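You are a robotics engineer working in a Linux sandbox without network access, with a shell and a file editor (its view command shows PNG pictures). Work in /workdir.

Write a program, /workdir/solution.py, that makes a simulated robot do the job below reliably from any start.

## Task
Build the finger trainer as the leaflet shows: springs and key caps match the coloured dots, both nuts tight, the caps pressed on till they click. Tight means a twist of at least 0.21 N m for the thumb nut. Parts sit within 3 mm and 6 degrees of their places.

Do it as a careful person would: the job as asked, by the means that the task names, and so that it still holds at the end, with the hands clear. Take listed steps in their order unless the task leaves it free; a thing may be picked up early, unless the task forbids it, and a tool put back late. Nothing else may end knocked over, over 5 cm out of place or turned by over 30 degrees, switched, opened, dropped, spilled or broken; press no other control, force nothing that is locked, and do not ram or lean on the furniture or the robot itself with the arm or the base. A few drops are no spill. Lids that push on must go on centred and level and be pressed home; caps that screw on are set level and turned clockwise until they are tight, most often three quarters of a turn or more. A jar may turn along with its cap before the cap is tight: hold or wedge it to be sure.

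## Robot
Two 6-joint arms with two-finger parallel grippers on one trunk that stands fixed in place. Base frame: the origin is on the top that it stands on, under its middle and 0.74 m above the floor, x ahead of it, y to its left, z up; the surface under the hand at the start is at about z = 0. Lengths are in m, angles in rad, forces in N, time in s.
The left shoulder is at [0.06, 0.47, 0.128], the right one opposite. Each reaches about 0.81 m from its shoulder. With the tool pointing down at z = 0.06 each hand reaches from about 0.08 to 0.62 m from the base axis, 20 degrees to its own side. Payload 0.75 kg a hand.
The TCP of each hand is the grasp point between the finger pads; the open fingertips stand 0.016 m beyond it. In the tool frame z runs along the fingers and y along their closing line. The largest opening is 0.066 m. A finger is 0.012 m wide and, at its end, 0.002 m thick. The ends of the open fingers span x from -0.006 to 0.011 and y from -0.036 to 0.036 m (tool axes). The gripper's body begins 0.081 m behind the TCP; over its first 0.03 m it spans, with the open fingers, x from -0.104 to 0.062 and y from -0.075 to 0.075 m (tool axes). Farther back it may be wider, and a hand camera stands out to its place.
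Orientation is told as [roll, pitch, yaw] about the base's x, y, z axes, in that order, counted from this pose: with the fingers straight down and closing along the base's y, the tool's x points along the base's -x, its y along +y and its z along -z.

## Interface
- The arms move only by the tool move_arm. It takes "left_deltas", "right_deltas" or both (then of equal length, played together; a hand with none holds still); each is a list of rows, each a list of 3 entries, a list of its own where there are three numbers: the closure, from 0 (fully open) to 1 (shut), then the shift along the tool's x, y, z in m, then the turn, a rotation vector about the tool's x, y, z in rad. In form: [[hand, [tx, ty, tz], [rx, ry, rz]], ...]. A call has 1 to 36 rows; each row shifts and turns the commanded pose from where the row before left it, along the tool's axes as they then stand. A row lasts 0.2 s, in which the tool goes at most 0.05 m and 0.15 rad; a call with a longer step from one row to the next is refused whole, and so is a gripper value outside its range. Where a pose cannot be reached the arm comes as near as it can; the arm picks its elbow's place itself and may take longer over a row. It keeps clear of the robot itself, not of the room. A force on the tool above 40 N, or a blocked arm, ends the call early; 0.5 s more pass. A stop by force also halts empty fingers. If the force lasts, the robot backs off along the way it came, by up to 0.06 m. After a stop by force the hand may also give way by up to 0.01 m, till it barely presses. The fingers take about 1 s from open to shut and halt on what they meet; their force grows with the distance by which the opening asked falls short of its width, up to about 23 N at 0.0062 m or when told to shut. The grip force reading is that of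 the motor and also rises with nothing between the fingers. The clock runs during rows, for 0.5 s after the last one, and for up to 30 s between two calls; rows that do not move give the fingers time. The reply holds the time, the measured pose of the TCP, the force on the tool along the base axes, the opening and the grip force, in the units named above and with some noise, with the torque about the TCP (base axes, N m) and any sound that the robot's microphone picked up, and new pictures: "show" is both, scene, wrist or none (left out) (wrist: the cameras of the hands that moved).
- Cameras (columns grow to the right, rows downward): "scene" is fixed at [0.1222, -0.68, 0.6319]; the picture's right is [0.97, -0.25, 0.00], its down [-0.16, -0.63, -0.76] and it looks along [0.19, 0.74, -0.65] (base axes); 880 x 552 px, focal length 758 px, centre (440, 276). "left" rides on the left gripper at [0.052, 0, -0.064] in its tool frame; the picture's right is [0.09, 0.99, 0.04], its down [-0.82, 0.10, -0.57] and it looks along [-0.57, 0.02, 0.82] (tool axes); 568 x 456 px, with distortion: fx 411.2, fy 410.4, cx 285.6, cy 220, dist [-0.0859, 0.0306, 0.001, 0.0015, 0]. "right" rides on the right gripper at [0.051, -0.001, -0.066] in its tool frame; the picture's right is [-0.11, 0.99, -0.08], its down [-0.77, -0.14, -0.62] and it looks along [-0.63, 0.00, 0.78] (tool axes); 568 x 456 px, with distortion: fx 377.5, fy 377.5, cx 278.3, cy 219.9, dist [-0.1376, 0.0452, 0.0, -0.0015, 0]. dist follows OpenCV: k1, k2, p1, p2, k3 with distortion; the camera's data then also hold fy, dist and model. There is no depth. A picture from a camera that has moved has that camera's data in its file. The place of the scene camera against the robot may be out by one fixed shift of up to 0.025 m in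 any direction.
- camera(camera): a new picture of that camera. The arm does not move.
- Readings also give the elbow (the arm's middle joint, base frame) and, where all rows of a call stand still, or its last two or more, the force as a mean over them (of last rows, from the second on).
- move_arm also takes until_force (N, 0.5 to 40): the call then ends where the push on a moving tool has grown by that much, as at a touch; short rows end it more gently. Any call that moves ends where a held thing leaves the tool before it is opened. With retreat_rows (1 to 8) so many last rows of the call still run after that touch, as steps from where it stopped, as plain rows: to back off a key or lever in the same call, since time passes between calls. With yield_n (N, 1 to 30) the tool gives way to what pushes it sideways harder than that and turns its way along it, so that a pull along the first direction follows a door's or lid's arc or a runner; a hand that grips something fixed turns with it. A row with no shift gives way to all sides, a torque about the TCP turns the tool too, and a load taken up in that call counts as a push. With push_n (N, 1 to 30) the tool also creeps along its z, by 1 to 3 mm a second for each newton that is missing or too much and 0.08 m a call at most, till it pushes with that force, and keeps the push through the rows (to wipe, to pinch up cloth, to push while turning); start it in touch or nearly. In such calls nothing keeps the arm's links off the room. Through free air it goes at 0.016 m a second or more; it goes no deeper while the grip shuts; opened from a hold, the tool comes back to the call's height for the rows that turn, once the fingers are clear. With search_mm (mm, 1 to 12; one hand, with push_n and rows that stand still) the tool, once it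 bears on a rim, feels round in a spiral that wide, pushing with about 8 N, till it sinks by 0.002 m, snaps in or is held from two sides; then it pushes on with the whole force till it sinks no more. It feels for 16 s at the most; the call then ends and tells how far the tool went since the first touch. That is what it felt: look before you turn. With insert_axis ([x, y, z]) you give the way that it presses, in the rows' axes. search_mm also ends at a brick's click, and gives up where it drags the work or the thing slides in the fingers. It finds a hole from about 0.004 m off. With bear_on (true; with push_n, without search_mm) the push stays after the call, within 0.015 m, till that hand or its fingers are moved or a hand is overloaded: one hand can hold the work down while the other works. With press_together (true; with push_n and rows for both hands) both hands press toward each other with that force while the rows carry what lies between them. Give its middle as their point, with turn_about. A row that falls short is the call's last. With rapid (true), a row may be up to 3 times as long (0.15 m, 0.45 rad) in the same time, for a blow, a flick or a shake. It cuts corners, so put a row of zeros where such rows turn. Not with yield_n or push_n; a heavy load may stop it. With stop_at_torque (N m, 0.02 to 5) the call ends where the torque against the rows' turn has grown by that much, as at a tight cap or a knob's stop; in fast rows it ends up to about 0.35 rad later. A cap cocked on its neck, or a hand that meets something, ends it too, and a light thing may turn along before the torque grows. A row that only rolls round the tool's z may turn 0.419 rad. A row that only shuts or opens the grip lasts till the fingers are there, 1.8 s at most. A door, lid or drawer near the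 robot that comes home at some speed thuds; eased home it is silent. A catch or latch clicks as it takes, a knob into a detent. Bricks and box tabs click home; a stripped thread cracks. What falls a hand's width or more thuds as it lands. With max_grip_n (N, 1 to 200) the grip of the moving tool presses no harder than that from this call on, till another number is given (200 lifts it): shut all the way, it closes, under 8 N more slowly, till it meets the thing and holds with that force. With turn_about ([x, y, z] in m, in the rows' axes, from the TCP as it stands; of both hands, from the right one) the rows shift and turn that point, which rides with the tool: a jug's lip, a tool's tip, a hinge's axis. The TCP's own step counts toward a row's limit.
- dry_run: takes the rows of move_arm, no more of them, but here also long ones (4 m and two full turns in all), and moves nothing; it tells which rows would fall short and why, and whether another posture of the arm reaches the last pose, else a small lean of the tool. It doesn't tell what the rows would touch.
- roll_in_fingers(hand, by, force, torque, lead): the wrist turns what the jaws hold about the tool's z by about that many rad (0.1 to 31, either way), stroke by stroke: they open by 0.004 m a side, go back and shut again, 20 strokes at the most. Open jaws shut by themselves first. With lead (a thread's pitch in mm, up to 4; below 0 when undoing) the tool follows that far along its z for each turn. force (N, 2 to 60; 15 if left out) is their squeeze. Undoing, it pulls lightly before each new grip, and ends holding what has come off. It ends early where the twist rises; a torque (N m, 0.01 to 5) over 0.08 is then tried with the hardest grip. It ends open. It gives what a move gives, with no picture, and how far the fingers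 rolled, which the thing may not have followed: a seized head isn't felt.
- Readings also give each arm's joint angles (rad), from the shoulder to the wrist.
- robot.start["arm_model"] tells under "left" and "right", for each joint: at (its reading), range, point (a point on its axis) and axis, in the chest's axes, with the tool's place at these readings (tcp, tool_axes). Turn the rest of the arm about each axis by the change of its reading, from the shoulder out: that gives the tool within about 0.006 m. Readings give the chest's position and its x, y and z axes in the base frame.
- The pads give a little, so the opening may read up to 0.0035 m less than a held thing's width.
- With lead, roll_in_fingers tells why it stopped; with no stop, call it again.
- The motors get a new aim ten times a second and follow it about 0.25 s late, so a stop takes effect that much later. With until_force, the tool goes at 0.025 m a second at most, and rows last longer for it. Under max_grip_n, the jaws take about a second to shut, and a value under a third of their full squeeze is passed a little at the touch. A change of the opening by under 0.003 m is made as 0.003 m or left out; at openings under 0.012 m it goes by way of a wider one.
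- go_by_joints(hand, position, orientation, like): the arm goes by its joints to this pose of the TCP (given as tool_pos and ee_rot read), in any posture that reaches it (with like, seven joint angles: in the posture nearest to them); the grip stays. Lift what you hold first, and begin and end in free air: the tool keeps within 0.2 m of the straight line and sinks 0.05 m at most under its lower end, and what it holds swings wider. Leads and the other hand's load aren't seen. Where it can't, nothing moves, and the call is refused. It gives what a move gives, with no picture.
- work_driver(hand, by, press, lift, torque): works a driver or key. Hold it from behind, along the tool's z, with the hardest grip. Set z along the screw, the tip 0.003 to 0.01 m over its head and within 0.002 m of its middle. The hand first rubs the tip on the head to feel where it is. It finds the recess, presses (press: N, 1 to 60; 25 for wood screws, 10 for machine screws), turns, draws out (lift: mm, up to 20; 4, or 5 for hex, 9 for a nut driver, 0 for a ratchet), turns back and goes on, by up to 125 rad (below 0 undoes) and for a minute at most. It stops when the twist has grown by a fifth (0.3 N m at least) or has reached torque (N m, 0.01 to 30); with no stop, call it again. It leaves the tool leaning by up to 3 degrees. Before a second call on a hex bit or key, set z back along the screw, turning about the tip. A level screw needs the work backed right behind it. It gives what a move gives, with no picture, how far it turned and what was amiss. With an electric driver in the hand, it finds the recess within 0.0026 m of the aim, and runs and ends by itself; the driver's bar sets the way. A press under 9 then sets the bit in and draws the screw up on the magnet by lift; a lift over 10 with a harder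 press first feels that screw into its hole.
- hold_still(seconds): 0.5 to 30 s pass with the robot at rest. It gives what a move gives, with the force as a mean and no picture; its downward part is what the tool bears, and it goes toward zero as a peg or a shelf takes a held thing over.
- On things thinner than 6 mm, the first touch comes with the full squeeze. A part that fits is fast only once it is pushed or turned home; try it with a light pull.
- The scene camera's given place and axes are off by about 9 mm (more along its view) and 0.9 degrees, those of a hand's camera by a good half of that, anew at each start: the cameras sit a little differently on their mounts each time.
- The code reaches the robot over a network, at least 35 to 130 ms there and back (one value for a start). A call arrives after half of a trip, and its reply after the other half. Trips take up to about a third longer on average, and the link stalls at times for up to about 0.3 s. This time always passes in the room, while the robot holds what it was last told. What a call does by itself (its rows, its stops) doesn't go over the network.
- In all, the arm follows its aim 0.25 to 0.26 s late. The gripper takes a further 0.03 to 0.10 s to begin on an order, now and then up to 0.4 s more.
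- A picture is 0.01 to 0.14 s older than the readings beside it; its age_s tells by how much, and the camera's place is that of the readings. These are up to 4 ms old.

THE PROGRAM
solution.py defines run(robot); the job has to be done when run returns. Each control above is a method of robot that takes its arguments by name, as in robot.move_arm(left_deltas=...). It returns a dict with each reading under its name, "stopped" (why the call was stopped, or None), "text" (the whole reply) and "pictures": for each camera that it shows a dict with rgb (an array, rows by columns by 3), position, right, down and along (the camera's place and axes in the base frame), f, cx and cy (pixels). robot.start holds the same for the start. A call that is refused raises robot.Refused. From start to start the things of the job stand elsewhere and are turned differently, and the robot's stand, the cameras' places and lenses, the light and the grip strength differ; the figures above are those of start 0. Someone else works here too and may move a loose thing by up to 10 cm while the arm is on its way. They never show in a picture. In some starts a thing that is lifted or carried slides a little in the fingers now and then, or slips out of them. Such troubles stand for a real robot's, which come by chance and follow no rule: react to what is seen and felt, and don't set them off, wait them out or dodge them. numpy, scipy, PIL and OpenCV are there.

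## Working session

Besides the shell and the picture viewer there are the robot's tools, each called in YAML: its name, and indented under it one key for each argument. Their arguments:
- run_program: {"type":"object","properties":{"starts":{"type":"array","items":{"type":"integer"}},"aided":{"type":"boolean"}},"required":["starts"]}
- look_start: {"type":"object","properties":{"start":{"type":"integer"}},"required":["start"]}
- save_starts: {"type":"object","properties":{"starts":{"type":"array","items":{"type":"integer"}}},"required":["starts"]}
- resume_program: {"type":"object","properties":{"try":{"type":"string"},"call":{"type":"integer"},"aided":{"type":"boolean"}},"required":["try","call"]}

Start 0 reads:
clock: 0.0
left_tool_pos: [0.3459, 0.0789, 0.2259]
left_ee_rot: [0.01, 0.007, 0.0]
left_ft_force: [-1.1, 1.3, 0.9]
left_moment: [0.02, 0.03, -0.02]
left_grip_width: 0.0659
left_grasp_force: 0.1
left_joint angles: [0.939, 0.489, 0.0, 0.88, 0.0, 1.787, 0.939]
left_elbow: [0.1739, 0.3141, 0.365]
right_tool_pos: [0.2886, -0.2059, 0.3089]
right_ee_rot: [-0.009, 0.007, 0.002]
right_ft_force: [0.4, 0.1, 1.2]
right_moment: [0.03, 0.05, -0.01]
right_grip_width: 0.0659
right_grasp_force: 0.1
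right_joint angles: [0.857, 0.01, 0.0, 1.285, 0.0, 1.857, 0.855]
right_elbow: [0.1011, -0.4219, 0.427]
chest position: [-0.0, -0.0001, 0.128]
chest axes: [[1.0, 0.0001, 0.0], [-0.0001, 1.0, 0.0], [0.0, 0.0, 1.0]]
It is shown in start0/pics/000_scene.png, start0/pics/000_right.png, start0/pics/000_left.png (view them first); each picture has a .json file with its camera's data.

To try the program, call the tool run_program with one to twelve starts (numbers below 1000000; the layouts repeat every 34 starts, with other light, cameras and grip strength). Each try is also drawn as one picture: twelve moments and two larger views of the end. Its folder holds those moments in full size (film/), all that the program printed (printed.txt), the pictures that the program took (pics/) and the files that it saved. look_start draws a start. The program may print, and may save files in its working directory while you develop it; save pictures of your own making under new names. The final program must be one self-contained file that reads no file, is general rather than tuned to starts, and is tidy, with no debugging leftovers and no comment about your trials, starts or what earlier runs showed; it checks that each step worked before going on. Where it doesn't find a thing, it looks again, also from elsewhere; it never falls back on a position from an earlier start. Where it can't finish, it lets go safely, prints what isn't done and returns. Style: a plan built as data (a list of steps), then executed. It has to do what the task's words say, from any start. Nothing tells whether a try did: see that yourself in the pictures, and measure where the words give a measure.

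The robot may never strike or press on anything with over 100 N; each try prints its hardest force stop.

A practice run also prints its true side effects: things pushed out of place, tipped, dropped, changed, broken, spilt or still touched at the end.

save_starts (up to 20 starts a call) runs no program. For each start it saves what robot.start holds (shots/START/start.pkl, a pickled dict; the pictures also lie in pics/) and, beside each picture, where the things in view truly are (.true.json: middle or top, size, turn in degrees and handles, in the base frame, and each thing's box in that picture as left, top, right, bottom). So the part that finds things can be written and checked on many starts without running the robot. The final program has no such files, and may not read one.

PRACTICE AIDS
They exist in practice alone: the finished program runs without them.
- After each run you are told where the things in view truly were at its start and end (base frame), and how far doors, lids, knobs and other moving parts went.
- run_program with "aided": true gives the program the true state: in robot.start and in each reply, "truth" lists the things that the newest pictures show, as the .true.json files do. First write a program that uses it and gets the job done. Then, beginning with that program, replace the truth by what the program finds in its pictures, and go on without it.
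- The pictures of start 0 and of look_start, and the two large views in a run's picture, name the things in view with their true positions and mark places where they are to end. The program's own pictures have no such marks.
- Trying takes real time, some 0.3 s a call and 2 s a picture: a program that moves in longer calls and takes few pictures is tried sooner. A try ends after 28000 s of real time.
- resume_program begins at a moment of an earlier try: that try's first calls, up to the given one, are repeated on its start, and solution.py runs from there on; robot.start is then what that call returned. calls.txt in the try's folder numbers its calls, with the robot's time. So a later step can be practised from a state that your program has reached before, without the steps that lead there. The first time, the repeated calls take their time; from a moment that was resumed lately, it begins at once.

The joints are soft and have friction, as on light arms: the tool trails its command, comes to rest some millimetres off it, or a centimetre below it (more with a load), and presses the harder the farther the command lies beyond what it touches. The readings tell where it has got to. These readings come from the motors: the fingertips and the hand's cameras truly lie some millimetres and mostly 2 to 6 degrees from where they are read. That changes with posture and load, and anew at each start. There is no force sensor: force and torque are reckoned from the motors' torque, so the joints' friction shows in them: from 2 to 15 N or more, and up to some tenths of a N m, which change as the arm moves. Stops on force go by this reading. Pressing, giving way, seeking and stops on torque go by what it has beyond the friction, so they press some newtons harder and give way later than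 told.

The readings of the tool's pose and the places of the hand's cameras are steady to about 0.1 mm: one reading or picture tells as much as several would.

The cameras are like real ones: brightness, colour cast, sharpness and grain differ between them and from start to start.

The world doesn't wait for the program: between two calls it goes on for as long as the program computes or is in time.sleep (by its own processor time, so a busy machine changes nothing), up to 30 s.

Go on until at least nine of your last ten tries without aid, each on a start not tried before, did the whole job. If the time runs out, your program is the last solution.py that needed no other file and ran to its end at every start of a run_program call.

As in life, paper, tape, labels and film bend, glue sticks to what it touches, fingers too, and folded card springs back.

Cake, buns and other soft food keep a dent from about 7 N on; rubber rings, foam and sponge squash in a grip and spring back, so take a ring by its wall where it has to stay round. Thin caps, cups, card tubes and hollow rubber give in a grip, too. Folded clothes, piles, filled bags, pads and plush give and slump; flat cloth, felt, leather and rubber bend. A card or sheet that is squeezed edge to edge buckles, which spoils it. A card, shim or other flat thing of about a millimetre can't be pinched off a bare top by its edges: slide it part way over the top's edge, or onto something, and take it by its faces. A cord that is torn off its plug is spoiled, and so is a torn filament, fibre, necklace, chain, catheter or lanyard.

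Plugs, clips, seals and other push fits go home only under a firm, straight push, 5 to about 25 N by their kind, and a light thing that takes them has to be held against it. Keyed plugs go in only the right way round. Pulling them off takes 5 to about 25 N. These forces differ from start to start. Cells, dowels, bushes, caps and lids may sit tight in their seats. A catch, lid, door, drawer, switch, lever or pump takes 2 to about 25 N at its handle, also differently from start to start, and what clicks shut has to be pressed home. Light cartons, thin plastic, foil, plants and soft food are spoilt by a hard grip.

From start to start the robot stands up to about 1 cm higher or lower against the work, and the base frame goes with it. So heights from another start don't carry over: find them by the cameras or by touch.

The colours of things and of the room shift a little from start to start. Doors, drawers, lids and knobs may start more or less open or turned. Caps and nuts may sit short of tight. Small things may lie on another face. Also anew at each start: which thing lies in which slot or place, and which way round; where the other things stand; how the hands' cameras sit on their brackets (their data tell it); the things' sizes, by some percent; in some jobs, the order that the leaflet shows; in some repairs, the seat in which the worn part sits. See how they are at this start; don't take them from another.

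```bash
cd /workdir; ls -laR . | head -50; cat start0/pics/*.json; nproc; free -g; python3 -c "import cv2, numpy, scipy; print(cv2.__version__, numpy.__version__, scipy.__version__)"
```

```text
.:
total 16
drwxr-xr-x  4 agent agent 4096 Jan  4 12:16 .
drwxr-xr-x 22 root  root  4096 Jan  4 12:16 ..
drwxr-xr-x  2 agent agent 4096 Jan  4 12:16 pics
drwxr-xr-x  3 agent agent 4096 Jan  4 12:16 start0

./pics:
total 8
drwxr-xr-x 2 agent agent 4096 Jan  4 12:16 .
drwxr-xr-x 4 agent agent 4096 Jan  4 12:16 ..

./start0:
total 12
drwxr-xr-x 3 agent agent 4096 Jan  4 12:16 .
drwxr-xr-x 4 agent agent 4096 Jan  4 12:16 ..
drwxr-xr-x 2 agent agent 4096 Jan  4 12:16 pics

./start0/pics:
total 1540
drwxr-xr-x 2 agent agent   4096 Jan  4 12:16 .
drwxr-xr-x 3 agent agent   4096 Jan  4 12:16 ..
-rw-r--r-- 1 agent agent    276 Jan  1  1970 000_left.json
-rw-r--r-- 1 agent agent 390102 Jan  1  1970 000_left.png
-rw-r--r-- 1 agent agent    274 Jan  1  1970 000_right.json
-rw-r--r-- 1 agent agent 323239 Jan  1  1970 000_right.png
-rw-r--r-- 1 agent agent    196 Jan  1  1970 000_scene.json
-rw-r--r-- 1 agent agent 835640 Jan  1  1970 000_scene.png
{"position": [0.2954, 0.0782, 0.2899], "right": [-0.0934, 0.9952, -0.0304], "down": [0.8216, 0.0942, 0.5621], "along": [0.5624, 0.0275, -0.8264], "f": 411.2, "cx": 285.6, "cy": 220.0, "fy": 410.4, "dist": [-0.0859, 0.0306, 0.001, 0.0015, 0], "model": "radial", "age_s": 0.029}{"position": [0.2383, -0.2056, 0.3744], "right": [0.1074, 0.9914, 0.0748], "down": [0.7771, -0.1307, 0.6157], "along": [0.6202, -0.008, -0.7844], "f": 377.5, "cx": 278.3, "cy": 219.9, "fy": 377.5, "dist": [-0.1376, 0.0452, 0.0, -0.0015, 0], "model": "radial", "age_s": 0.02}{"position": [0.1222, -0.68, 0.6319], "right": [0.969, -0.2469, 0.0], "down": [-0.1606, -0.6302, -0.7596],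 "along": [0.1876, 0.7361, -0.6503], "f": 758.3, "cx": 440.0, "cy": 276.0, "age_s": 0.079}2
               total        used        free      shared  buff/cache   available
Mem:               3           0           3           0           0           3
Swap:              0           0           0
4.12.0 2.3.5 1.16.1
```

View /workdir/start0/pics/000_scene.png

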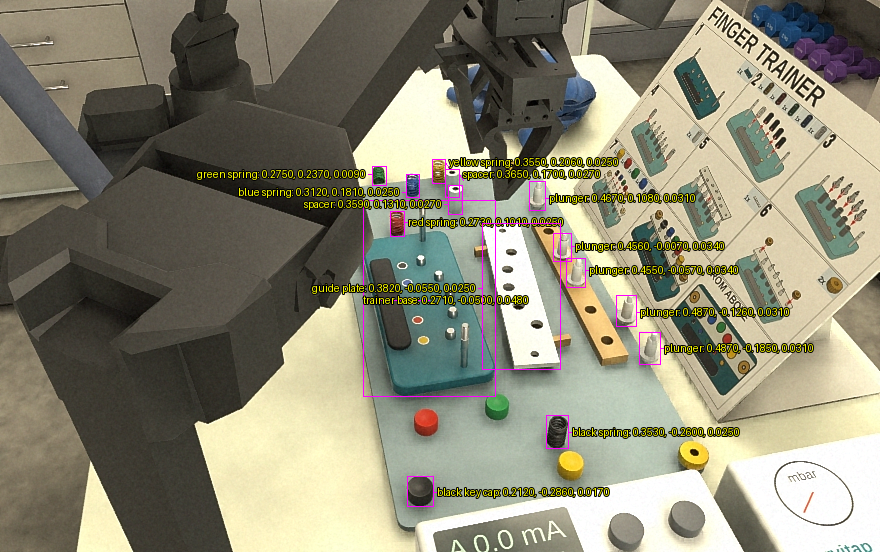

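View /workdir/start0/pics/000_right.png

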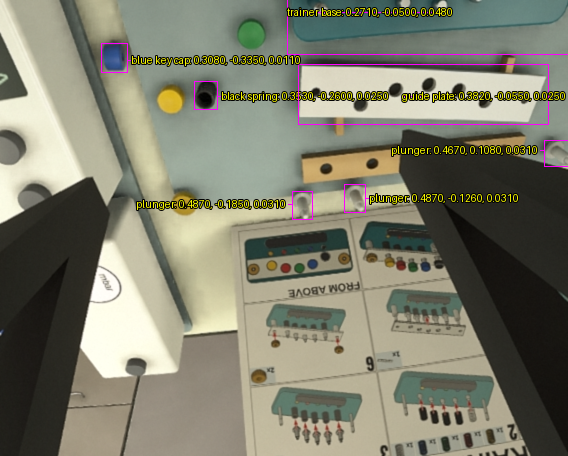

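View /workdir/start0/pics/000_left.png

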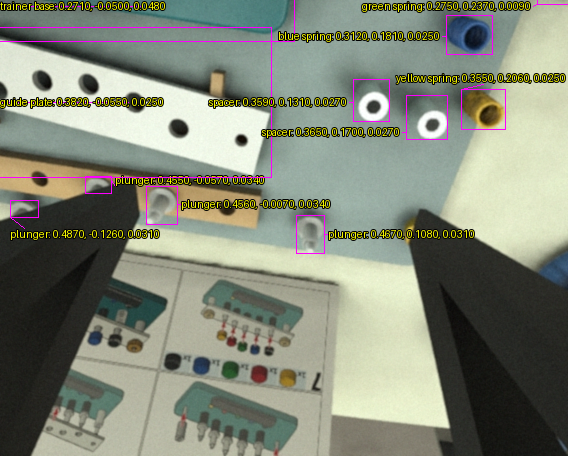

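save_starts:
  starts: [0,1,2,3,4,5,6,7,8,9,10,11,12,13,14,15,16,17,18,19]

```text
shots/0: start.pkl, pics/000_scene.true.json, pics/000_right.true.json, pics/000_left.true.json
shots/1: start.pkl, pics/000_scene.true.json, pics/000_right.true.json, pics/000_left.true.json
shots/2: start.pkl, pics/000_scene.true.json, pics/000_right.true.json, pics/000_left.true.json
shots/3: start.pkl, pics/000_scene.true.json, pics/000_right.true.json, pics/000_left.true.json
shots/4: start.pkl, pics/000_scene.true.json, pics/000_right.true.json, pics/000_left.true.json
shots/5: start.pkl, pics/000_scene.true.json, pics/000_right.true.json, pics/000_left.true.json
shots/6: start.pkl, pics/000_scene.true.json, pics/000_right.true.json, pics/000_left.true.json
shots/7: start.pkl, pics/000_scene.true.json, pics/000_right.true.json, pics/000_left.true.json
shots/8: start.pkl, pics/000_scene.true.json, pics/000_right.true.json, pics/000_left.true.json
shots/9: start.pkl, pics/000_scene.true.json, pics/000_right.true.json, pics/000_left.true.json
shots/10: start.pkl, pics/000_scene.true.json, pics/000_right.true.json, pics/000_left.true.json
shots/11: start.pkl, pics/000_scene.true.json, pics/000_right.true.json, pics/000_left.true.json
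shots/12: start.pkl, pics/000_scene.true.json, pics/000_right.true.json, pics/000_left.true.json
shots/13: start.pkl, pics/000_scene.true.json, pics/000_right.true.json, pics/000_left.true.json
shots/14: start.pkl, pics/000_scene.true.json, pics/000_right.true.json, pics/000_left.true.json
shots/15: start.pkl, pics/000_scene.true.json, pics/000_right.true.json, pics/000_left.true.json
shots/16: start.pkl, pics/000_scene.true.json, pics/000_right.true.json, pics/000_left.true.json
shots/17: start.pkl, pics/000_scene.true.json, pics/000_right.true.json, pics/000_left.true.json
shots/18: start.pkl, pics/000_scene.true.json, pics/000_right.true.json, pics/000_left.true.json
shots/19: start.pkl, pics/000_scene.true.json, pics/000_right.true.json, pics/000_left.true.json
```

```bash
cd /workdir; ls -la shots/0 shots/0/pics; cat shots/0/pics/000_scene.true.json; echo; python3 -c "
import pickle
d=pickle.load(open('shots/0/start.pkl','rb'))
for k,v in d.items():
    if k=='pictures':
        for c,p in v.items():
            print(c,{a:(b if a!='rgb' else b.shape) for a,b in p.items()})
    else: print(k,v)
"
```

```text
shots/0:
total 2960
drwxr-xr-x  3 agent agent    4096 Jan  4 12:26 .
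drwxr-xr-x 22 agent agent    4096 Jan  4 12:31 ..
drwxr-xr-x  2 agent agent    4096 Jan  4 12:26 pics
-rw-r--r--  1 agent agent 3016181 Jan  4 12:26 start.pkl

shots/0/pics:
total 1560
drwxr-xr-x 2 agent agent   4096 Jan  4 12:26 .
drwxr-xr-x 3 agent agent   4096 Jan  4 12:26 ..
-rw-r--r-- 1 agent agent    276 Jan  1  1970 000_left.json
-rw-r--r-- 1 agent agent 387883 Jan  1  1970 000_left.png
-rw-r--r-- 1 agent agent   2601 Jan  1  1970 000_left.true.json
-rw-r--r-- 1 agent agent    274 Jan  1  1970 000_right.json
-rw-r--r-- 1 agent agent 323536 Jan  1  1970 000_right.png
-rw-r--r-- 1 agent agent   2492 Jan  1  1970 000_right.true.json
-rw-r--r-- 1 agent agent    196 Jan  1  1970 000_scene.json
-rw-r--r-- 1 agent agent 850545 Jan  1  1970 000_scene.png
-rw-r--r-- 1 agent agent   2729 Jan  1  1970 000_scene.true.json
{"time_s": 0.0, "things": [{"name": "trainer base", "centre": [0.271, -0.05, 0.048], "size": [0.248, 0.109, 0.076], "yaw": -92.0, "tilt": 0, "foot_top_z": [0.01, 0.086], "box": [363, 200, 495, 396]}, {"name": "black spring", "centre": [0.353, -0.26, 0.025], "size": [0.018, 0.018, 0.03], "yaw": 111.0, "tilt": 0, "foot_top_z": [0.01, 0.039], "box": [546, 415, 568, 448]}, {"name": "plunger", "centre": [0.467, 0.108, 0.031], "size": [0.022, 0.022, 0.043], "yaw": 160.0, "tilt": 0, "foot_top_z": [0.01, 0.052], "box": [529, 181, 545, 210]}, {"name": "blue spring", "centre": [0.312, 0.181, 0.025], "size": [0.018, 0.018, 0.03], "yaw": 39.0, "tilt": 0, "foot_top_z": [0.01, 0.039], "box": [406, 174, 419, 197]}, {"name": "plunger", "centre": [0.456, -0.007, 0.034], "size": [0.022, 0.022, 0.043], "yaw": -92.0, "tilt": 0, "foot_top_z": [0.013, 0.055], "box": [553, 233, 571, 261]}, {"name": "green spring", "centre": [0.275, 0.237, 0.009], "size": [0.018, 0.018, 0.03], "yaw":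 -8.0, "tilt": 90, "foot_top_z": [-0.003, 0.02], "box": [372, 166, 386, 185]}, {"name": "plunger", "centre": [0.455, -0.057, 0.034], "size": [0.022, 0.022, 0.043], "yaw": 47.0, "tilt": 0, "foot_top_z": [0.013, 0.055], "box": [566, 258, 585, 287]}, {"name": "red spring", "centre": [0.273, 0.101, 0.025], "size": [0.018, 0.018, 0.03], "yaw": 144.0, "tilt": 0, "foot_top_z": [0.01, 0.039], "box": [390, 211, 404, 236]}, {"name": "plunger", "centre": [0.487, -0.126, 0.031], "size": [0.022, 0.022, 0.043], "yaw": 69.0, "tilt": 0, "foot_top_z": [0.01, 0.052], "box": [616, 295, 636, 326]}, {"name": "yellow spring", "centre": [0.355, 0.206, 0.025], "size": [0.018, 0.018, 0.03], "yaw": 135.0, "tilt": 0, "foot_top_z": [0.01, 0.039], "box": [432, 159, 445, 183]}, {"name": "plunger", "centre": [0.487, -0.185, 0.031], "size": [0.022, 0.022, 0.043], "yaw": 53.0, "tilt": 0, "foot_top_z": [0.01, 0.052], "box": [639, 332, 660, 364]}, {"name": "guide plate", "centre": [0.382, -0.055, 0.025], "size": [0.242, 0.048, 0.006], "yaw": 81.0, "tilt": 0, "foot_top_z": [0.022, 0.028], "box": [482, 223, 560, 369]}, {"name": "spacer", "centre": [0.365, 0.17, 0.027], "size": [0.018, 0.018, 0.035], "yaw": 88.0, "tilt": 0, "foot_top_z": [0.01, 0.044], "box": [445, 169, 459, 197]}, {"name": "spacer", "centre": [0.359, 0.131, 0.027], "size": [0.018, 0.018, 0.035], "yaw": 85.0, "tilt": 0, "foot_top_z": [0.01, 0.044], "box": [448, 185, 462, 214]}, {"name": "black key cap", "centre": [0.212, -0.286, 0.017], "size": [0.024, 0.024, 0.014], "yaw": -162.0, "tilt": 0, "foot_top_z": [0.01, 0.024], "box": [407, 476, 433, 506]}, {"name": "blue key cap", "centre": [0.308, -0.335, 0.011], "size": [0.024, 0.024, 0.014], "yaw": 154.0, "tilt": 84, "foot_top_z": [-0.005, 0.028]}]}
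stopped None
text clock: 0.0
left_tool_pos: [0.3459, 0.0789, 0.2259]
left_ee_rot: [0.01, 0.007, 0.0]
left_ft_force: [-1.1, 1.3, 0.9]
left_moment: [0.02, 0.03, -0.02]
left_grip_width: 0.0659
left_grasp_force: 0.1
left_joint angles: [0.939, 0.489, 0.0, 0.88, 0.0, 1.787, 0.939]
left_elbow: [0.1739, 0.3141, 0.365]
right_tool_pos: [0.2886, -0.2059, 0.3089]
right_ee_rot: [-0.009, 0.007, 0.002]
right_ft_force: [0.4, 0.1, 1.2]
right_moment: [0.03, 0.05, -0.01]
right_grip_width: 0.0659
right_grasp_force: 0.1
right_joint angles: [0.857, 0.01, 0.0, 1.285, 0.0, 1.857, 0.855]
right_elbow: [0.1011, -0.4219, 0.427]
chest position: [-0.0, -0.0001, 0.128]
chest axes: [[1.0, 0.0001, 0.0], [-0.0001, 1.0, 0.0], [0.0, 0.0, 1.0]]
clock 0.0
left_tool_pos [0.3459, 0.0789, 0.2259]
left_ee_rot [0.01, 0.007, 0.0]
left_ft_force [-1.1, 1.3, 0.9]
left_moment [0.02, 0.03, -0.02]
left_grip_width 0.0659
left_grasp_force 0.1
left_joint angles [0.939, 0.489, 0.0, 0.88, 0.0, 1.787, 0.939]
left_elbow [0.1739, 0.3141, 0.365]
right_tool_pos [0.2886, -0.2059, 0.3089]
right_ee_rot [-0.009, 0.007, 0.002]
right_ft_force [0.4, 0.1, 1.2]
right_moment [0.03, 0.05, -0.01]
right_grip_width 0.0659
right_grasp_force 0.1
right_joint angles [0.857, 0.01, 0.0, 1.285, 0.0, 1.857, 0.855]
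right_elbow [0.1011, -0.4219, 0.427]
chest position [-0.0, -0.0001, 0.128]
chest axes [[1.0, 0.0001, 0.0], [-0.0001, 1.0, 0.0], [0.0, 0.0, 1.0]]
scene {'position': array([ 0.1222, -0.68  ,  0.6319]), 'right': array([ 0.969 , -0.2469,  0.    ]), 'down': array([-0.1606, -0.6302, -0.7596]), 'along': array([ 0.1876,  0.7361, -0.6503]), 'f': 758.3, 'cx': 440.0, 'cy': 276.0, 'age_s': 0.079, 'rgb': (552, 880, 3)}
right {'position': array([ 0.2383, -0.2056,  0.3744]), 'right': array([0.1074, 0.9914, 0.0748]), 'down': array([ 0.7771, -0.1307,  0.6157]), 'along': array([ 0.6202, -0.008 , -0.7844]), 'f': 377.5, 'cx': 278.3, 'cy': 219.9, 'fy': 377.5, 'dist': array([-0.1376,  0.0452,  0.    , -0.0015,  0.    ]), 'model': 'radial', 'age_s': 0.02, 'rgb': (456, 568, 3)}
left {'position': array([0.2954, 0.0782, 0.2899]), 'right': array([-0.0934,  0.9952, -0.0304]), 'down': array([0.8216, 0.0942, 0.5621]), 'along': array([ 0.5624,  0.0275, -0.8264]), 'f': 411.2, 'cx': 285.6, 'cy': 220.0, 'fy': 410.4, 'dist': array([-0.0859,  0.0306,  0.001 ,  0.0015,  0.    ]), 'model': 'radial', 'age_s': 0.029, 'rgb': (456, 568, 3)}
arm_model {'left': {'at': [0.93969, 0.48817, 0.0, 0.8793, 0.00017, 1.78739, 0.93864], 'range': [[-3.05433, 3.05433], [-1.81514, 1.22173], [0.0, 0.0], [0.03491, 3.10669], [-3.05433, 3.05433], [-1.8326, 2.19911], [-3.05433, 3.05433]], 'point': [[0.06, 0.47, -0.048], [0.06, 0.47, 0.0], [0.06, 0.47, 0.0], [0.174, 0.3139, 0.2371], [0.2896, 0.1558, 0.2774], [0.3474, 0.0767, 0.2976], [0.3466, 0.0778, 0.1929]], 'axis': [[0.0, 0.0, -1.0], [0.8074, 0.59, 0.0], [0.0, 0.0, 0.0], [0.8074, 0.59, 0.0], [-0.5778, 0.7908, -0.2019], [0.8074, 0.59, -0.0001], [0.008, -0.0107, 0.9999]], 'slides': [False, False, False, False, False, False, False], 'tcp': [0.3459, 0.0788, 0.0979], 'tool_axes': [[-1.0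, 0.0002, 0.0072], [0.0003, 0.9999, 0.0107], [-0.0072, 0.0107, -0.9999]]}, 'right': {'at': [0.85765, 0.011, 0.0, 1.28543, -0.00052, 1.8572, 0.85556], 'range': [[-3.05433, 3.05433], [-1.81514, 1.22173], [0.0, 0.0], [0.03491, 3.10669], [-3.05433, 3.05433], [-1.8326, 2.19911], [-3.05433, 3.05433]], 'point': [[0.06, -0.47, -0.048], [0.06, -0.47, 0.0], [0.06, -0.47, 0.0], [0.1011, -0.4225, 0.2994], [0.2271, -0.2769, 0.3535], [0.29, -0.204, 0.3806], [0.2893, -0.205, 0.2759]], 'axis': [[0.0, 0.0, 1.0], [-0.7563, 0.6542, 0.0], [0.0, 0.0, 0.0], [-0.7563, 0.6542, 0.0], [0.6297, 0.728, 0.2709], [-0.7562, 0.6543, -0.0005], [-0.0075, -0.0095, -0.9999]], 'slides': [False, False, False, False, False, False, False], 'tcp': [0.2886, -0.2059, 0.1809], 'tool_axes': [[-1.0, -0.0011, 0.0067], [-0.0011, 1.0, -0.0095], [-0.0067, -0.0095, -0.9999]]}}
```

save_starts:
  starts: [20,21,22,23,24,25,26,27,28,29,30,31,32,33]

```text
shots/20: start.pkl, pics/000_scene.true.json, pics/000_right.true.json, pics/000_left.true.json
shots/21: start.pkl, pics/000_scene.true.json, pics/000_right.true.json, pics/000_left.true.json
shots/22: start.pkl, pics/000_scene.true.json, pics/000_right.true.json, pics/000_left.true.json
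shots/23: start.pkl, pics/000_scene.true.json, pics/000_right.true.json, pics/000_left.true.json
shots/24: start.pkl, pics/000_scene.true.json, pics/000_right.true.json, pics/000_left.true.json
shots/25: start.pkl, pics/000_scene.true.json, pics/000_right.true.json, pics/000_left.true.json
shots/26: start.pkl, pics/000_scene.true.json, pics/000_right.true.json, pics/000_left.true.json
shots/27: start.pkl, pics/000_scene.true.json, pics/000_right.true.json, pics/000_left.true.json
shots/28: start.pkl, pics/000_scene.true.json, pics/000_right.true.json, pics/000_left.true.json
shots/29: start.pkl, pics/000_scene.true.json, pics/000_right.true.json, pics/000_left.true.json
shots/30: start.pkl, pics/000_scene.true.json, pics/000_right.true.json, pics/000_left.true.json
shots/31: start.pkl, pics/000_scene.true.json, pics/000_right.true.json, pics/000_left.true.json
shots/32: start.pkl, pics/000_scene.true.json, pics/000_right.true.json, pics/000_left.true.json
shots/33: start.pkl, pics/000_scene.true.json, pics/000_right.true.json, pics/000_left.true.json
```

```bash
cd /workdir; mkdir -p dev view; cat > dev/truth.py <<'E'
import json,glob,sys
def truth(s,root='/workdir/shots'):
    out={}
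    for c in ('scene','left','right'):
        for t in json.load(open(f'{root}/{s}/pics/000_{c}.true.json'))['things']:
            out[(t['name'],tuple(t.get('centre',t.get('top',[]))))]=t
    return [out[k] for k in sorted(out)]
if __name__=='__main__':
    for s in sys.argv[1:]:
        print('==',s)
        for t in truth(s):
            print({k:v for k,v in t.items() if k!='box'})
E
python3 dev/truth.py 0 1 2 | sed "s/'//g"
python3 -c "
from PIL import Image
im=Image.open('shots/0/pics/000_scene.png')
im.crop((560,0,880,430)).resize((1280,1720),Image.LANCZOS).save('view/a.png')
"
```

```text
== 0
{name: black key cap, centre: [0.212, -0.286, 0.017], size: [0.024, 0.024, 0.014], yaw: -162.0, tilt: 0, foot_top_z: [0.01, 0.024]}
{name: black spring, centre: [0.353, -0.26, 0.025], size: [0.018, 0.018, 0.03], yaw: 111.0, tilt: 0, foot_top_z: [0.01, 0.039]}
{name: blue key cap, centre: [0.308, -0.335, 0.011], size: [0.024, 0.024, 0.014], yaw: 154.0, tilt: 84, foot_top_z: [-0.005, 0.028]}
{name: blue spring, centre: [0.312, 0.181, 0.025], size: [0.018, 0.018, 0.03], yaw: 39.0, tilt: 0, foot_top_z: [0.01, 0.039]}
{name: green spring, centre: [0.275, 0.237, 0.009], size: [0.018, 0.018, 0.03], yaw: -8.0, tilt: 90, foot_top_z: [-0.003, 0.02]}
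{name: guide plate, centre: [0.382, -0.055, 0.025], size: [0.242, 0.048, 0.006], yaw: 81.0, tilt: 0, foot_top_z: [0.022, 0.028]}
{name: plunger, centre: [0.455, -0.057, 0.034], size: [0.022, 0.022, 0.043], yaw: 47.0, tilt: 0, foot_top_z: [0.013, 0.055]}
{name: plunger, centre: [0.456, -0.007, 0.034], size: [0.022, 0.022, 0.043], yaw: -92.0, tilt: 0, foot_top_z: [0.013, 0.055]}
{name: plunger, centre: [0.467, 0.108, 0.031], size: [0.022, 0.022, 0.043], yaw: 160.0, tilt: 0, foot_top_z: [0.01, 0.052]}
{name: plunger, centre: [0.487, -0.185, 0.031], size: [0.022, 0.022, 0.043], yaw: 53.0, tilt: 0, foot_top_z: [0.01, 0.052]}
{name: plunger, centre: [0.487, -0.126, 0.031], size: [0.022, 0.022, 0.043], yaw: 69.0, tilt: 0, foot_top_z: [0.01, 0.052]}
{name: red spring, centre: [0.273, 0.101, 0.025], size: [0.018, 0.018, 0.03], yaw: 144.0, tilt: 0, foot_top_z: [0.01, 0.039]}
{name: spacer, centre: [0.359, 0.131, 0.027], size: [0.018, 0.018, 0.035], yaw: 85.0, tilt: 0, foot_top_z: [0.01, 0.044]}
{name: spacer, centre: [0.365, 0.17, 0.027], size: [0.018, 0.018, 0.035], yaw: 88.0, tilt: 0, foot_top_z: [0.01, 0.044]}
{name: trainer base, centre: [0.271, -0.05, 0.048], size: [0.248, 0.109, 0.076], yaw: -92.0, tilt: 0, foot_top_z: [0.01, 0.086]}
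{name: yellow spring, centre: [0.355, 0.206, 0.025], size: [0.018, 0.018, 0.03], yaw: 135.0, tilt: 0, foot_top_z: [0.01, 0.039]}
== 1
{name: black key cap, centre: [0.471, -0.34, -0.003], size: [0.023, 0.023, 0.013], yaw: 95.0, tilt: 0, foot_top_z: [-0.01, 0.004]}
{name: black spring, centre: [0.326, -0.296, 0.014], size: [0.018, 0.018, 0.029], yaw: 78.0, tilt: 0, foot_top_z: [0.0, 0.029]}
{name: blue key cap, centre: [0.376, -0.346, -0.003], size: [0.023, 0.023, 0.013], yaw: 48.0, tilt: 0, foot_top_z: [-0.01, 0.004]}
{name: blue spring, centre: [0.218, 0.093, 0.014], size: [0.018, 0.018, 0.029], yaw: 124.0, tilt: 0, foot_top_z: [0.0, 0.029]}
{name: green spring, centre: [0.277, 0.078, 0.014], size: [0.018, 0.018, 0.029], yaw: 66.0, tilt: 0, foot_top_z: [0.0, 0.029]}
{name: guide plate, centre: [0.387, -0.074, 0.014], size: [0.233, 0.046, 0.006], yaw: 102.0, tilt: 0, foot_top_z: [0.011, 0.017]}
{name: plunger, centre: [0.442, 0.028, 0.023], size: [0.021, 0.021, 0.041], yaw: -86.0, tilt: 0, foot_top_z: [0.003, 0.044]}
{name: plunger, centre: [0.445, -0.02, 0.023], size: [0.021, 0.021, 0.041], yaw: -14.0, tilt: 0, foot_top_z: [0.003, 0.044]}
{name: plunger, centre: [0.448, -0.068, 0.023], size: [0.021, 0.021, 0.041], yaw: 25.0, tilt: 0, foot_top_z: [0.003, 0.044]}
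{name: plunger, centre: [0.451, -0.115, 0.023], size: [0.021, 0.021, 0.041], yaw: 10.0, tilt: 0, foot_top_z: [0.003, 0.044]}
{name: plunger, centre: [0.481, -0.148, 0.02], size: [0.021, 0.021, 0.041], yaw: -88.0, tilt: 0, foot_top_z: [0.0, 0.041]}
{name: red spring, centre: [0.335, 0.212, -0.001], size: [0.018, 0.018, 0.029], yaw: 5.0, tilt: 90, foot_top_z: [-0.01, 0.009]}
{name: spacer, centre: [0.29, 0.15, 0.017], size: [0.017, 0.017, 0.033], yaw: 68.0, tilt: 0, foot_top_z: [0.0, 0.033]}
{name: spacer, centre: [0.309, 0.175, 0.017], size: [0.017, 0.017, 0.033], yaw: 140.0, tilt: 0, foot_top_z: [0.0, 0.033]}
{name: trainer base, centre: [0.269, -0.091, 0.037], size: [0.239, 0.105, 0.073], yaw: -83.0, tilt: 0, foot_top_z: [0.0, 0.073]}
{name: yellow spring, centre: [0.31, 0.116, 0.014], size: [0.018, 0.018, 0.029], yaw: 4.0, tilt: 0, foot_top_z: [0.0, 0.029]}
== 2
{name: black key cap, centre: [0.265, -0.212, 0.013], size: [0.025, 0.025, 0.014], yaw: -130.0, tilt: 0, foot_top_z: [0.006, 0.02]}
{name: black spring, centre: [0.346, 0.124, 0.022], size: [0.019, 0.019, 0.031], yaw: 95.0, tilt: 0, foot_top_z: [0.006, 0.037]}
{name: blue key cap, centre: [0.439, 0.108, 0.013], size: [0.025, 0.025, 0.014], yaw: -41.0, tilt: 0, foot_top_z: [0.006, 0.021]}
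{name: blue spring, centre: [0.388, 0.122, 0.022], size: [0.019, 0.019, 0.031], yaw: 38.0, tilt: 0, foot_top_z: [0.006, 0.037]}
{name: green spring, centre: [0.423, 0.195, 0.022], size: [0.019, 0.019, 0.031], yaw: 177.0, tilt: 0, foot_top_z: [0.006, 0.037]}
{name: guide plate, centre: [0.411, -0.041, 0.022], size: [0.252, 0.05, 0.006], yaw: 70.0, tilt: 0, foot_top_z: [0.018, 0.025]}
{name: plunger, centre: [0.464, 0.138, 0.028], size: [0.023, 0.023, 0.044], yaw: -75.0, tilt: 0, foot_top_z: [0.006, 0.05]}
{name: plunger, centre: [0.473, -0.148, 0.031], size: [0.023, 0.023, 0.044], yaw: 59.0, tilt: 0, foot_top_z: [0.009, 0.054]}
{name: plunger, centre: [0.477, -0.096, 0.031], size: [0.023, 0.023, 0.044], yaw: -167.0, tilt: 0, foot_top_z: [0.009, 0.054]}
{name: plunger, centre: [0.511, -0.079, 0.028], size: [0.023, 0.023, 0.044], yaw: -28.0, tilt: 0, foot_top_z: [0.006, 0.05]}
{name: plunger, centre: [0.514, 0.005, 0.028], size: [0.023, 0.023, 0.044], yaw: 100.0, tilt: 0, foot_top_z: [0.006, 0.05]}
{name: red spring, centre: [0.322, 0.197, 0.022], size: [0.019, 0.019, 0.031], yaw: -4.0, tilt: 0, foot_top_z: [0.006, 0.037]}
{name: spacer, centre: [0.315, 0.228, 0.024], size: [0.019, 0.019, 0.036], yaw: 147.0, tilt: 0, foot_top_z: [0.006, 0.042]}
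{name: spacer, centre: [0.339, -0.265, 0.024], size: [0.019, 0.019, 0.036], yaw: 119.0, tilt: 0, foot_top_z: [0.006, 0.042]}
{name: trainer base, centre: [0.274, -0.023, 0.046], size: [0.258, 0.114, 0.079], yaw: -99.0, tilt: 0, foot_top_z: [0.006, 0.086]}
{name: yellow spring, centre: [0.284, 0.143, 0.022], size: [0.019, 0.019, 0.031], yaw: 82.0, tilt: 0, foot_top_z: [0.006, 0.037]}
```

View /workdir/view/a.png

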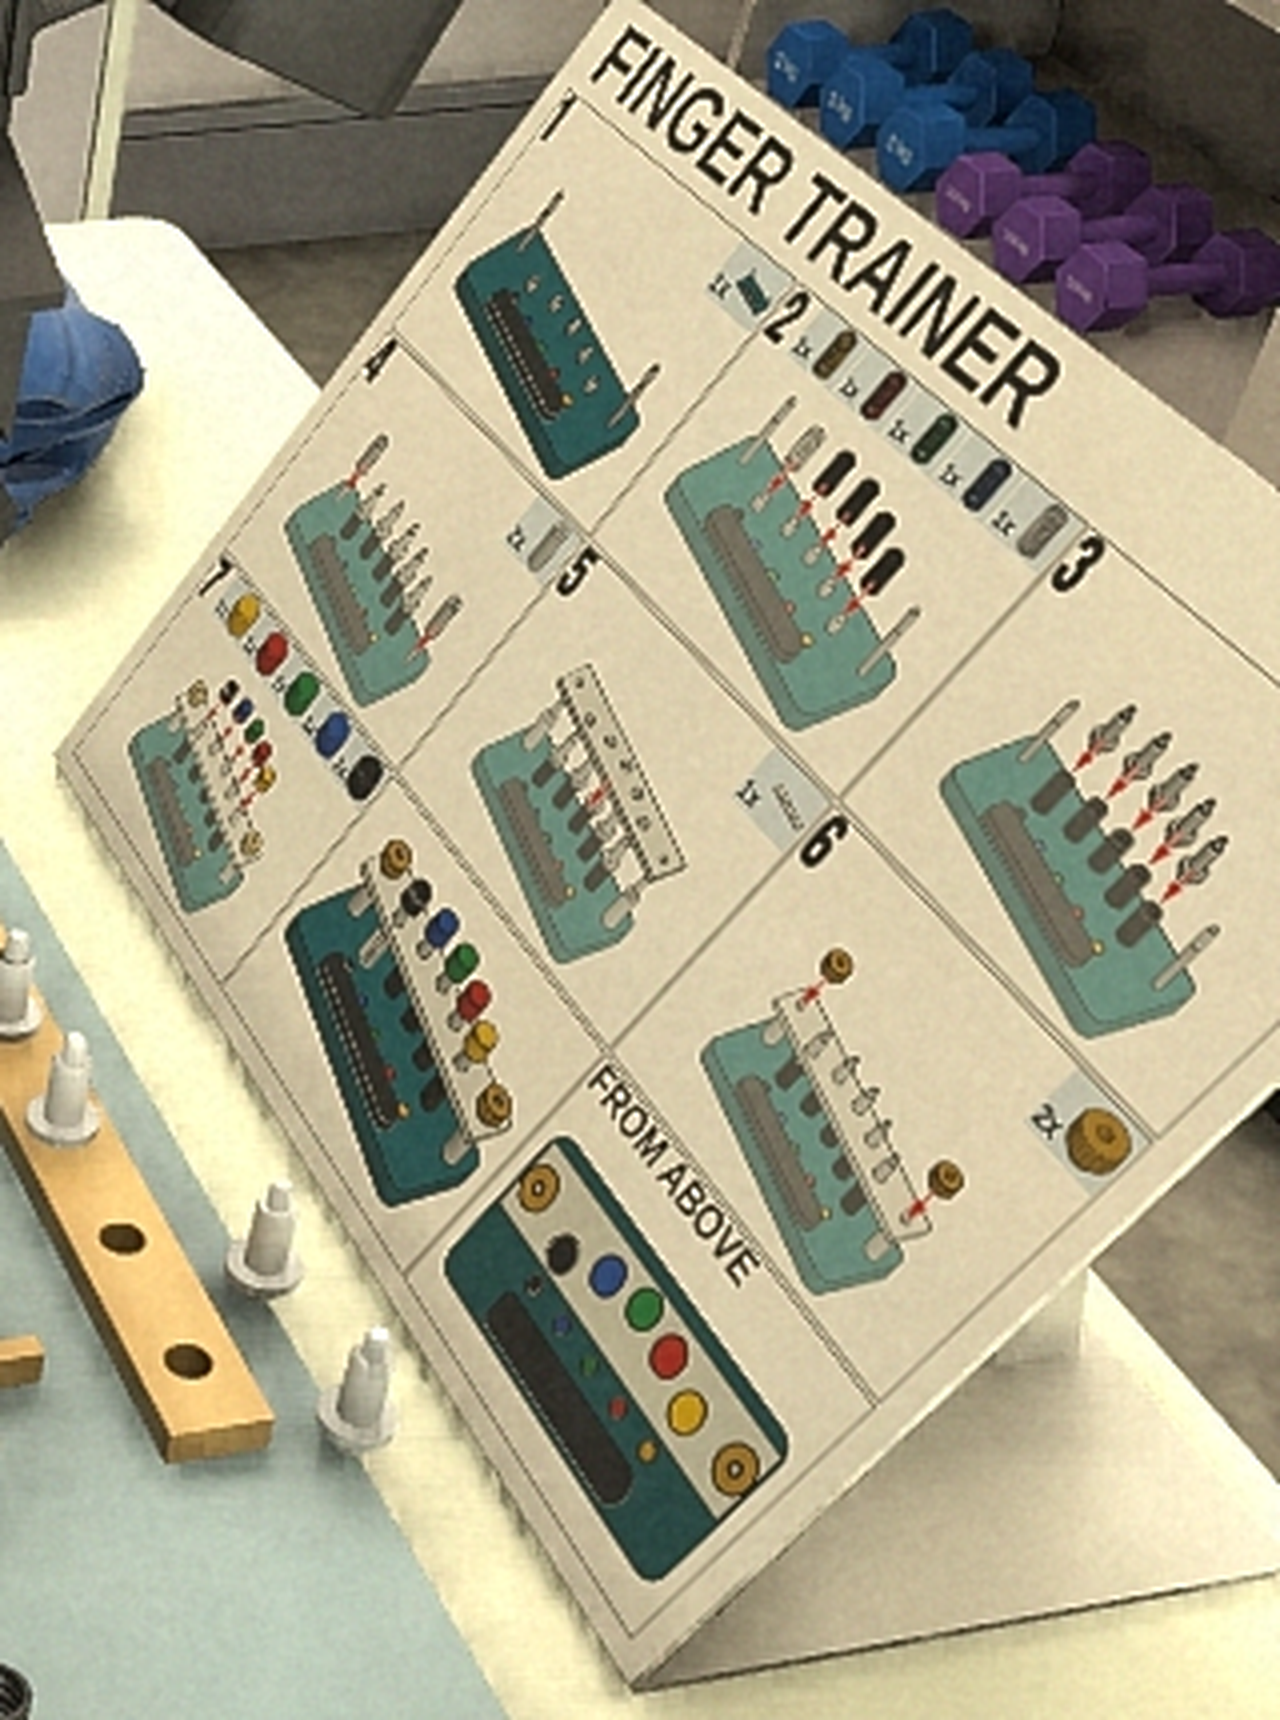

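```bash
cd /workdir; python3 -c "
from PIL import Image, ImageDraw
for k in range(3):
    W=Image.new('RGB',(4*500,3*400))
    for i in range(12):
        s=k*12+i
        if s>33: break
        im=Image.open(f'shots/{s}/pics/000_scene.png').crop((280,72,880,552)).resize((500,400),Image.LANCZOS)
        ImageDraw.Draw(im).text((5,5),str(s),fill=(255,0,0))
        W.paste(im,((i%4)*500,(i//4)*400))
    W.save(f'view/m{k}.png')
"
python3 - <<'E'
import sys; sys.path.insert(0,'/workdir/dev')
from truth import truth
from collections import Counter
for s in range(34):
    T=truth(s)
    b=[t for t in T if t['name']=='trainer base']
    g=[t for t in T if t['name']=='guide plate']
    print(s,len(T),[ (x['centre'][:2],x['yaw'],x['size'][0],x['foot_top_z'][0]) for x in b],[(x['centre'][:2],x['yaw'],x['tilt']) for x in g],[(t['name'],t['tilt']) for t in T if t['tilt']>3])
print(Counter(t['name'] for s in range(34) for t in truth(s)))
E
```

```text
0 16 [([0.271, -0.05], -92.0, 0.248, 0.01)] [([0.382, -0.055], 81.0, 0)] [('blue key cap', 84), ('green spring', 90)]
1 16 [([0.269, -0.091], -83.0, 0.239, 0.0)] [([0.387, -0.074], 102.0, 0)] [('red spring', 90)]
2 16 [([0.274, -0.023], -99.0, 0.258, 0.006)] [([0.411, -0.041], 70.0, 0)] []
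3 16 [([0.278, 0.004], -93.0, 0.264, 0.01)] [([0.405, -0.004], 83.0, 0)] [('plunger', 80)]
4 16 [([0.278, 0.011], -89.0, 0.254, 0.009)] [([0.401, 0.012], 105.0, 0)] [('plunger', 56)]
5 16 [([0.281, -0.079], 94.0, 0.247, 0.007)] [([0.376, -0.093], -87.0, 0)] [('yellow spring', 90)]
6 16 [([0.298, 0.066], -85.0, 0.242, 0.002)] [([0.406, 0.078], -83.0, 0)] [('plunger', 54)]
7 16 [([0.277, -0.132], -85.0, 0.264, 0.003)] [([0.397, -0.1], -93.0, 0)] [('plunger', 73)]
8 16 [([0.292, -0.075], -96.0, 0.242, 0.002)] [([0.394, -0.041], -88.0, 0)] [('plunger', 74)]
9 16 [([0.269, -0.049], -91.0, 0.249, 0.001)] [([0.381, -0.055], 99.0, 0)] [('plunger', 98)]
10 16 [([0.285, -0.051], -84.0, 0.262, 0.001)] [([0.407, -0.033], -86.0, 0)] []
11 16 [([0.27, -0.024], -80.0, 0.239, 0.001)] [([0.376, -0.02], -85.0, 0)] [('black spring', 90), ('yellow spring', 90)]
12 16 [([0.269, 0.055], -82.0, 0.269, 0.006)] [([0.381, 0.042], 92.0, 0)] []
13 16 [([0.245, 0.036], 80.0, 0.258, 0.002)] [([0.395, 0.051], -93.0, 0)] []
14 16 [([0.258, -0.004], -87.0, 0.243, 0.003)] [([0.369, 0.004], -82.0, 0)] [('plunger', 65)]
15 16 [([0.242, -0.034], -87.0, 0.269, 0.002)] [([0.365, -0.03], 94.0, 0)] []
16 16 [([0.304, -0.009], -88.0, 0.231, 0.004)] [([0.416, -0.007], 90.0, 0)] [('plunger', 77), ('plunger', 63)]
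17 16 [([0.269, -0.001], -89.0, 0.259, 0.007)] [([0.38, -0.01], 98.0, 0)] []
18 16 [([0.273, 0.049], -87.0, 0.265, 0.009)] [([0.388, 0.057], -82.0, 0)] []
19 16 [([0.252, 0.027], -86.0, 0.251, 0.005)] [([0.365, 0.033], 89.0, 0)] [('spacer', 90)]
20 16 [([0.285, -0.016], -101.0, 0.243, 0.003)] [([0.389, -0.014], -93.0, 0)] [('plunger', 64), ('plunger', 54)]
21 16 [([0.28, 0.037], -83.0, 0.236, 0.001)] [([0.387, 0.051], 103.0, 0)] [('plunger', 62), ('plunger', 68)]
22 16 [([0.265, 0.032], -80.0, 0.236, 0.005)] [([0.374, 0.056], -78.0, 0)] [('plunger', 63)]
23 16 [([0.318, -0.05], -85.0, 0.239, 0.006)] [([0.415, -0.055], 91.0, 0)] [('plunger', 54)]
24 16 [([0.269, 0.006], -90.0, 0.261, 0.001)] [([0.391, 0.007], 82.0, 0)] [('plunger', 90)]
25 16 [([0.29, 0.025], -91.0, 0.248, 0.006)] [([0.4, 0.012], 90.0, 0)] [('blue spring', 90)]
26 16 [([0.284, -0.038], -83.0, 0.263, 0.003)] [([0.402, -0.024], 93.0, 0)] [('plunger', 83), ('plunger', 81)]
27 16 [([0.271, 0.084], -87.0, 0.269, 0.004)] [([0.397, 0.091], 106.0, 0)] [('plunger', 103)]
28 16 [([0.256, -0.02], -86.0, 0.237, 0.001)] [([0.361, -0.019], -87.0, 0)] [('plunger', 74), ('plunger', 66)]
29 16 [([0.284, 0.021], -82.0, 0.255, 0.004)] [([0.392, 0.045], -78.0, 0)] []
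30 16 [([0.256, -0.084], -87.0, 0.26, 0.006)] [([0.377, -0.073], -83.0, 0)] []
31 16 [([0.282, 0.013], -83.0, 0.242, 0.009)] [([0.382, 0.012], -87.0, 0)] [('plunger', 54)]
32 16 [([0.255, 0.048], -92.0, 0.248, 0.007)] [([0.365, 0.041], -95.0, 0)] []
33 16 [([0.266, -0.044], 86.0, 0.243, 0.0)] [([0.404, -0.035], 80.0, 0)] []
Counter({'plunger': 169, 'spacer': 68, 'black spring': 34, 'blue key cap': 34, 'blue spring': 34, 'green spring': 34, 'guide plate': 34, 'red spring': 34, 'trainer base': 34, 'yellow spring': 34, 'black key cap': 33, 'green key cap': 2})
```

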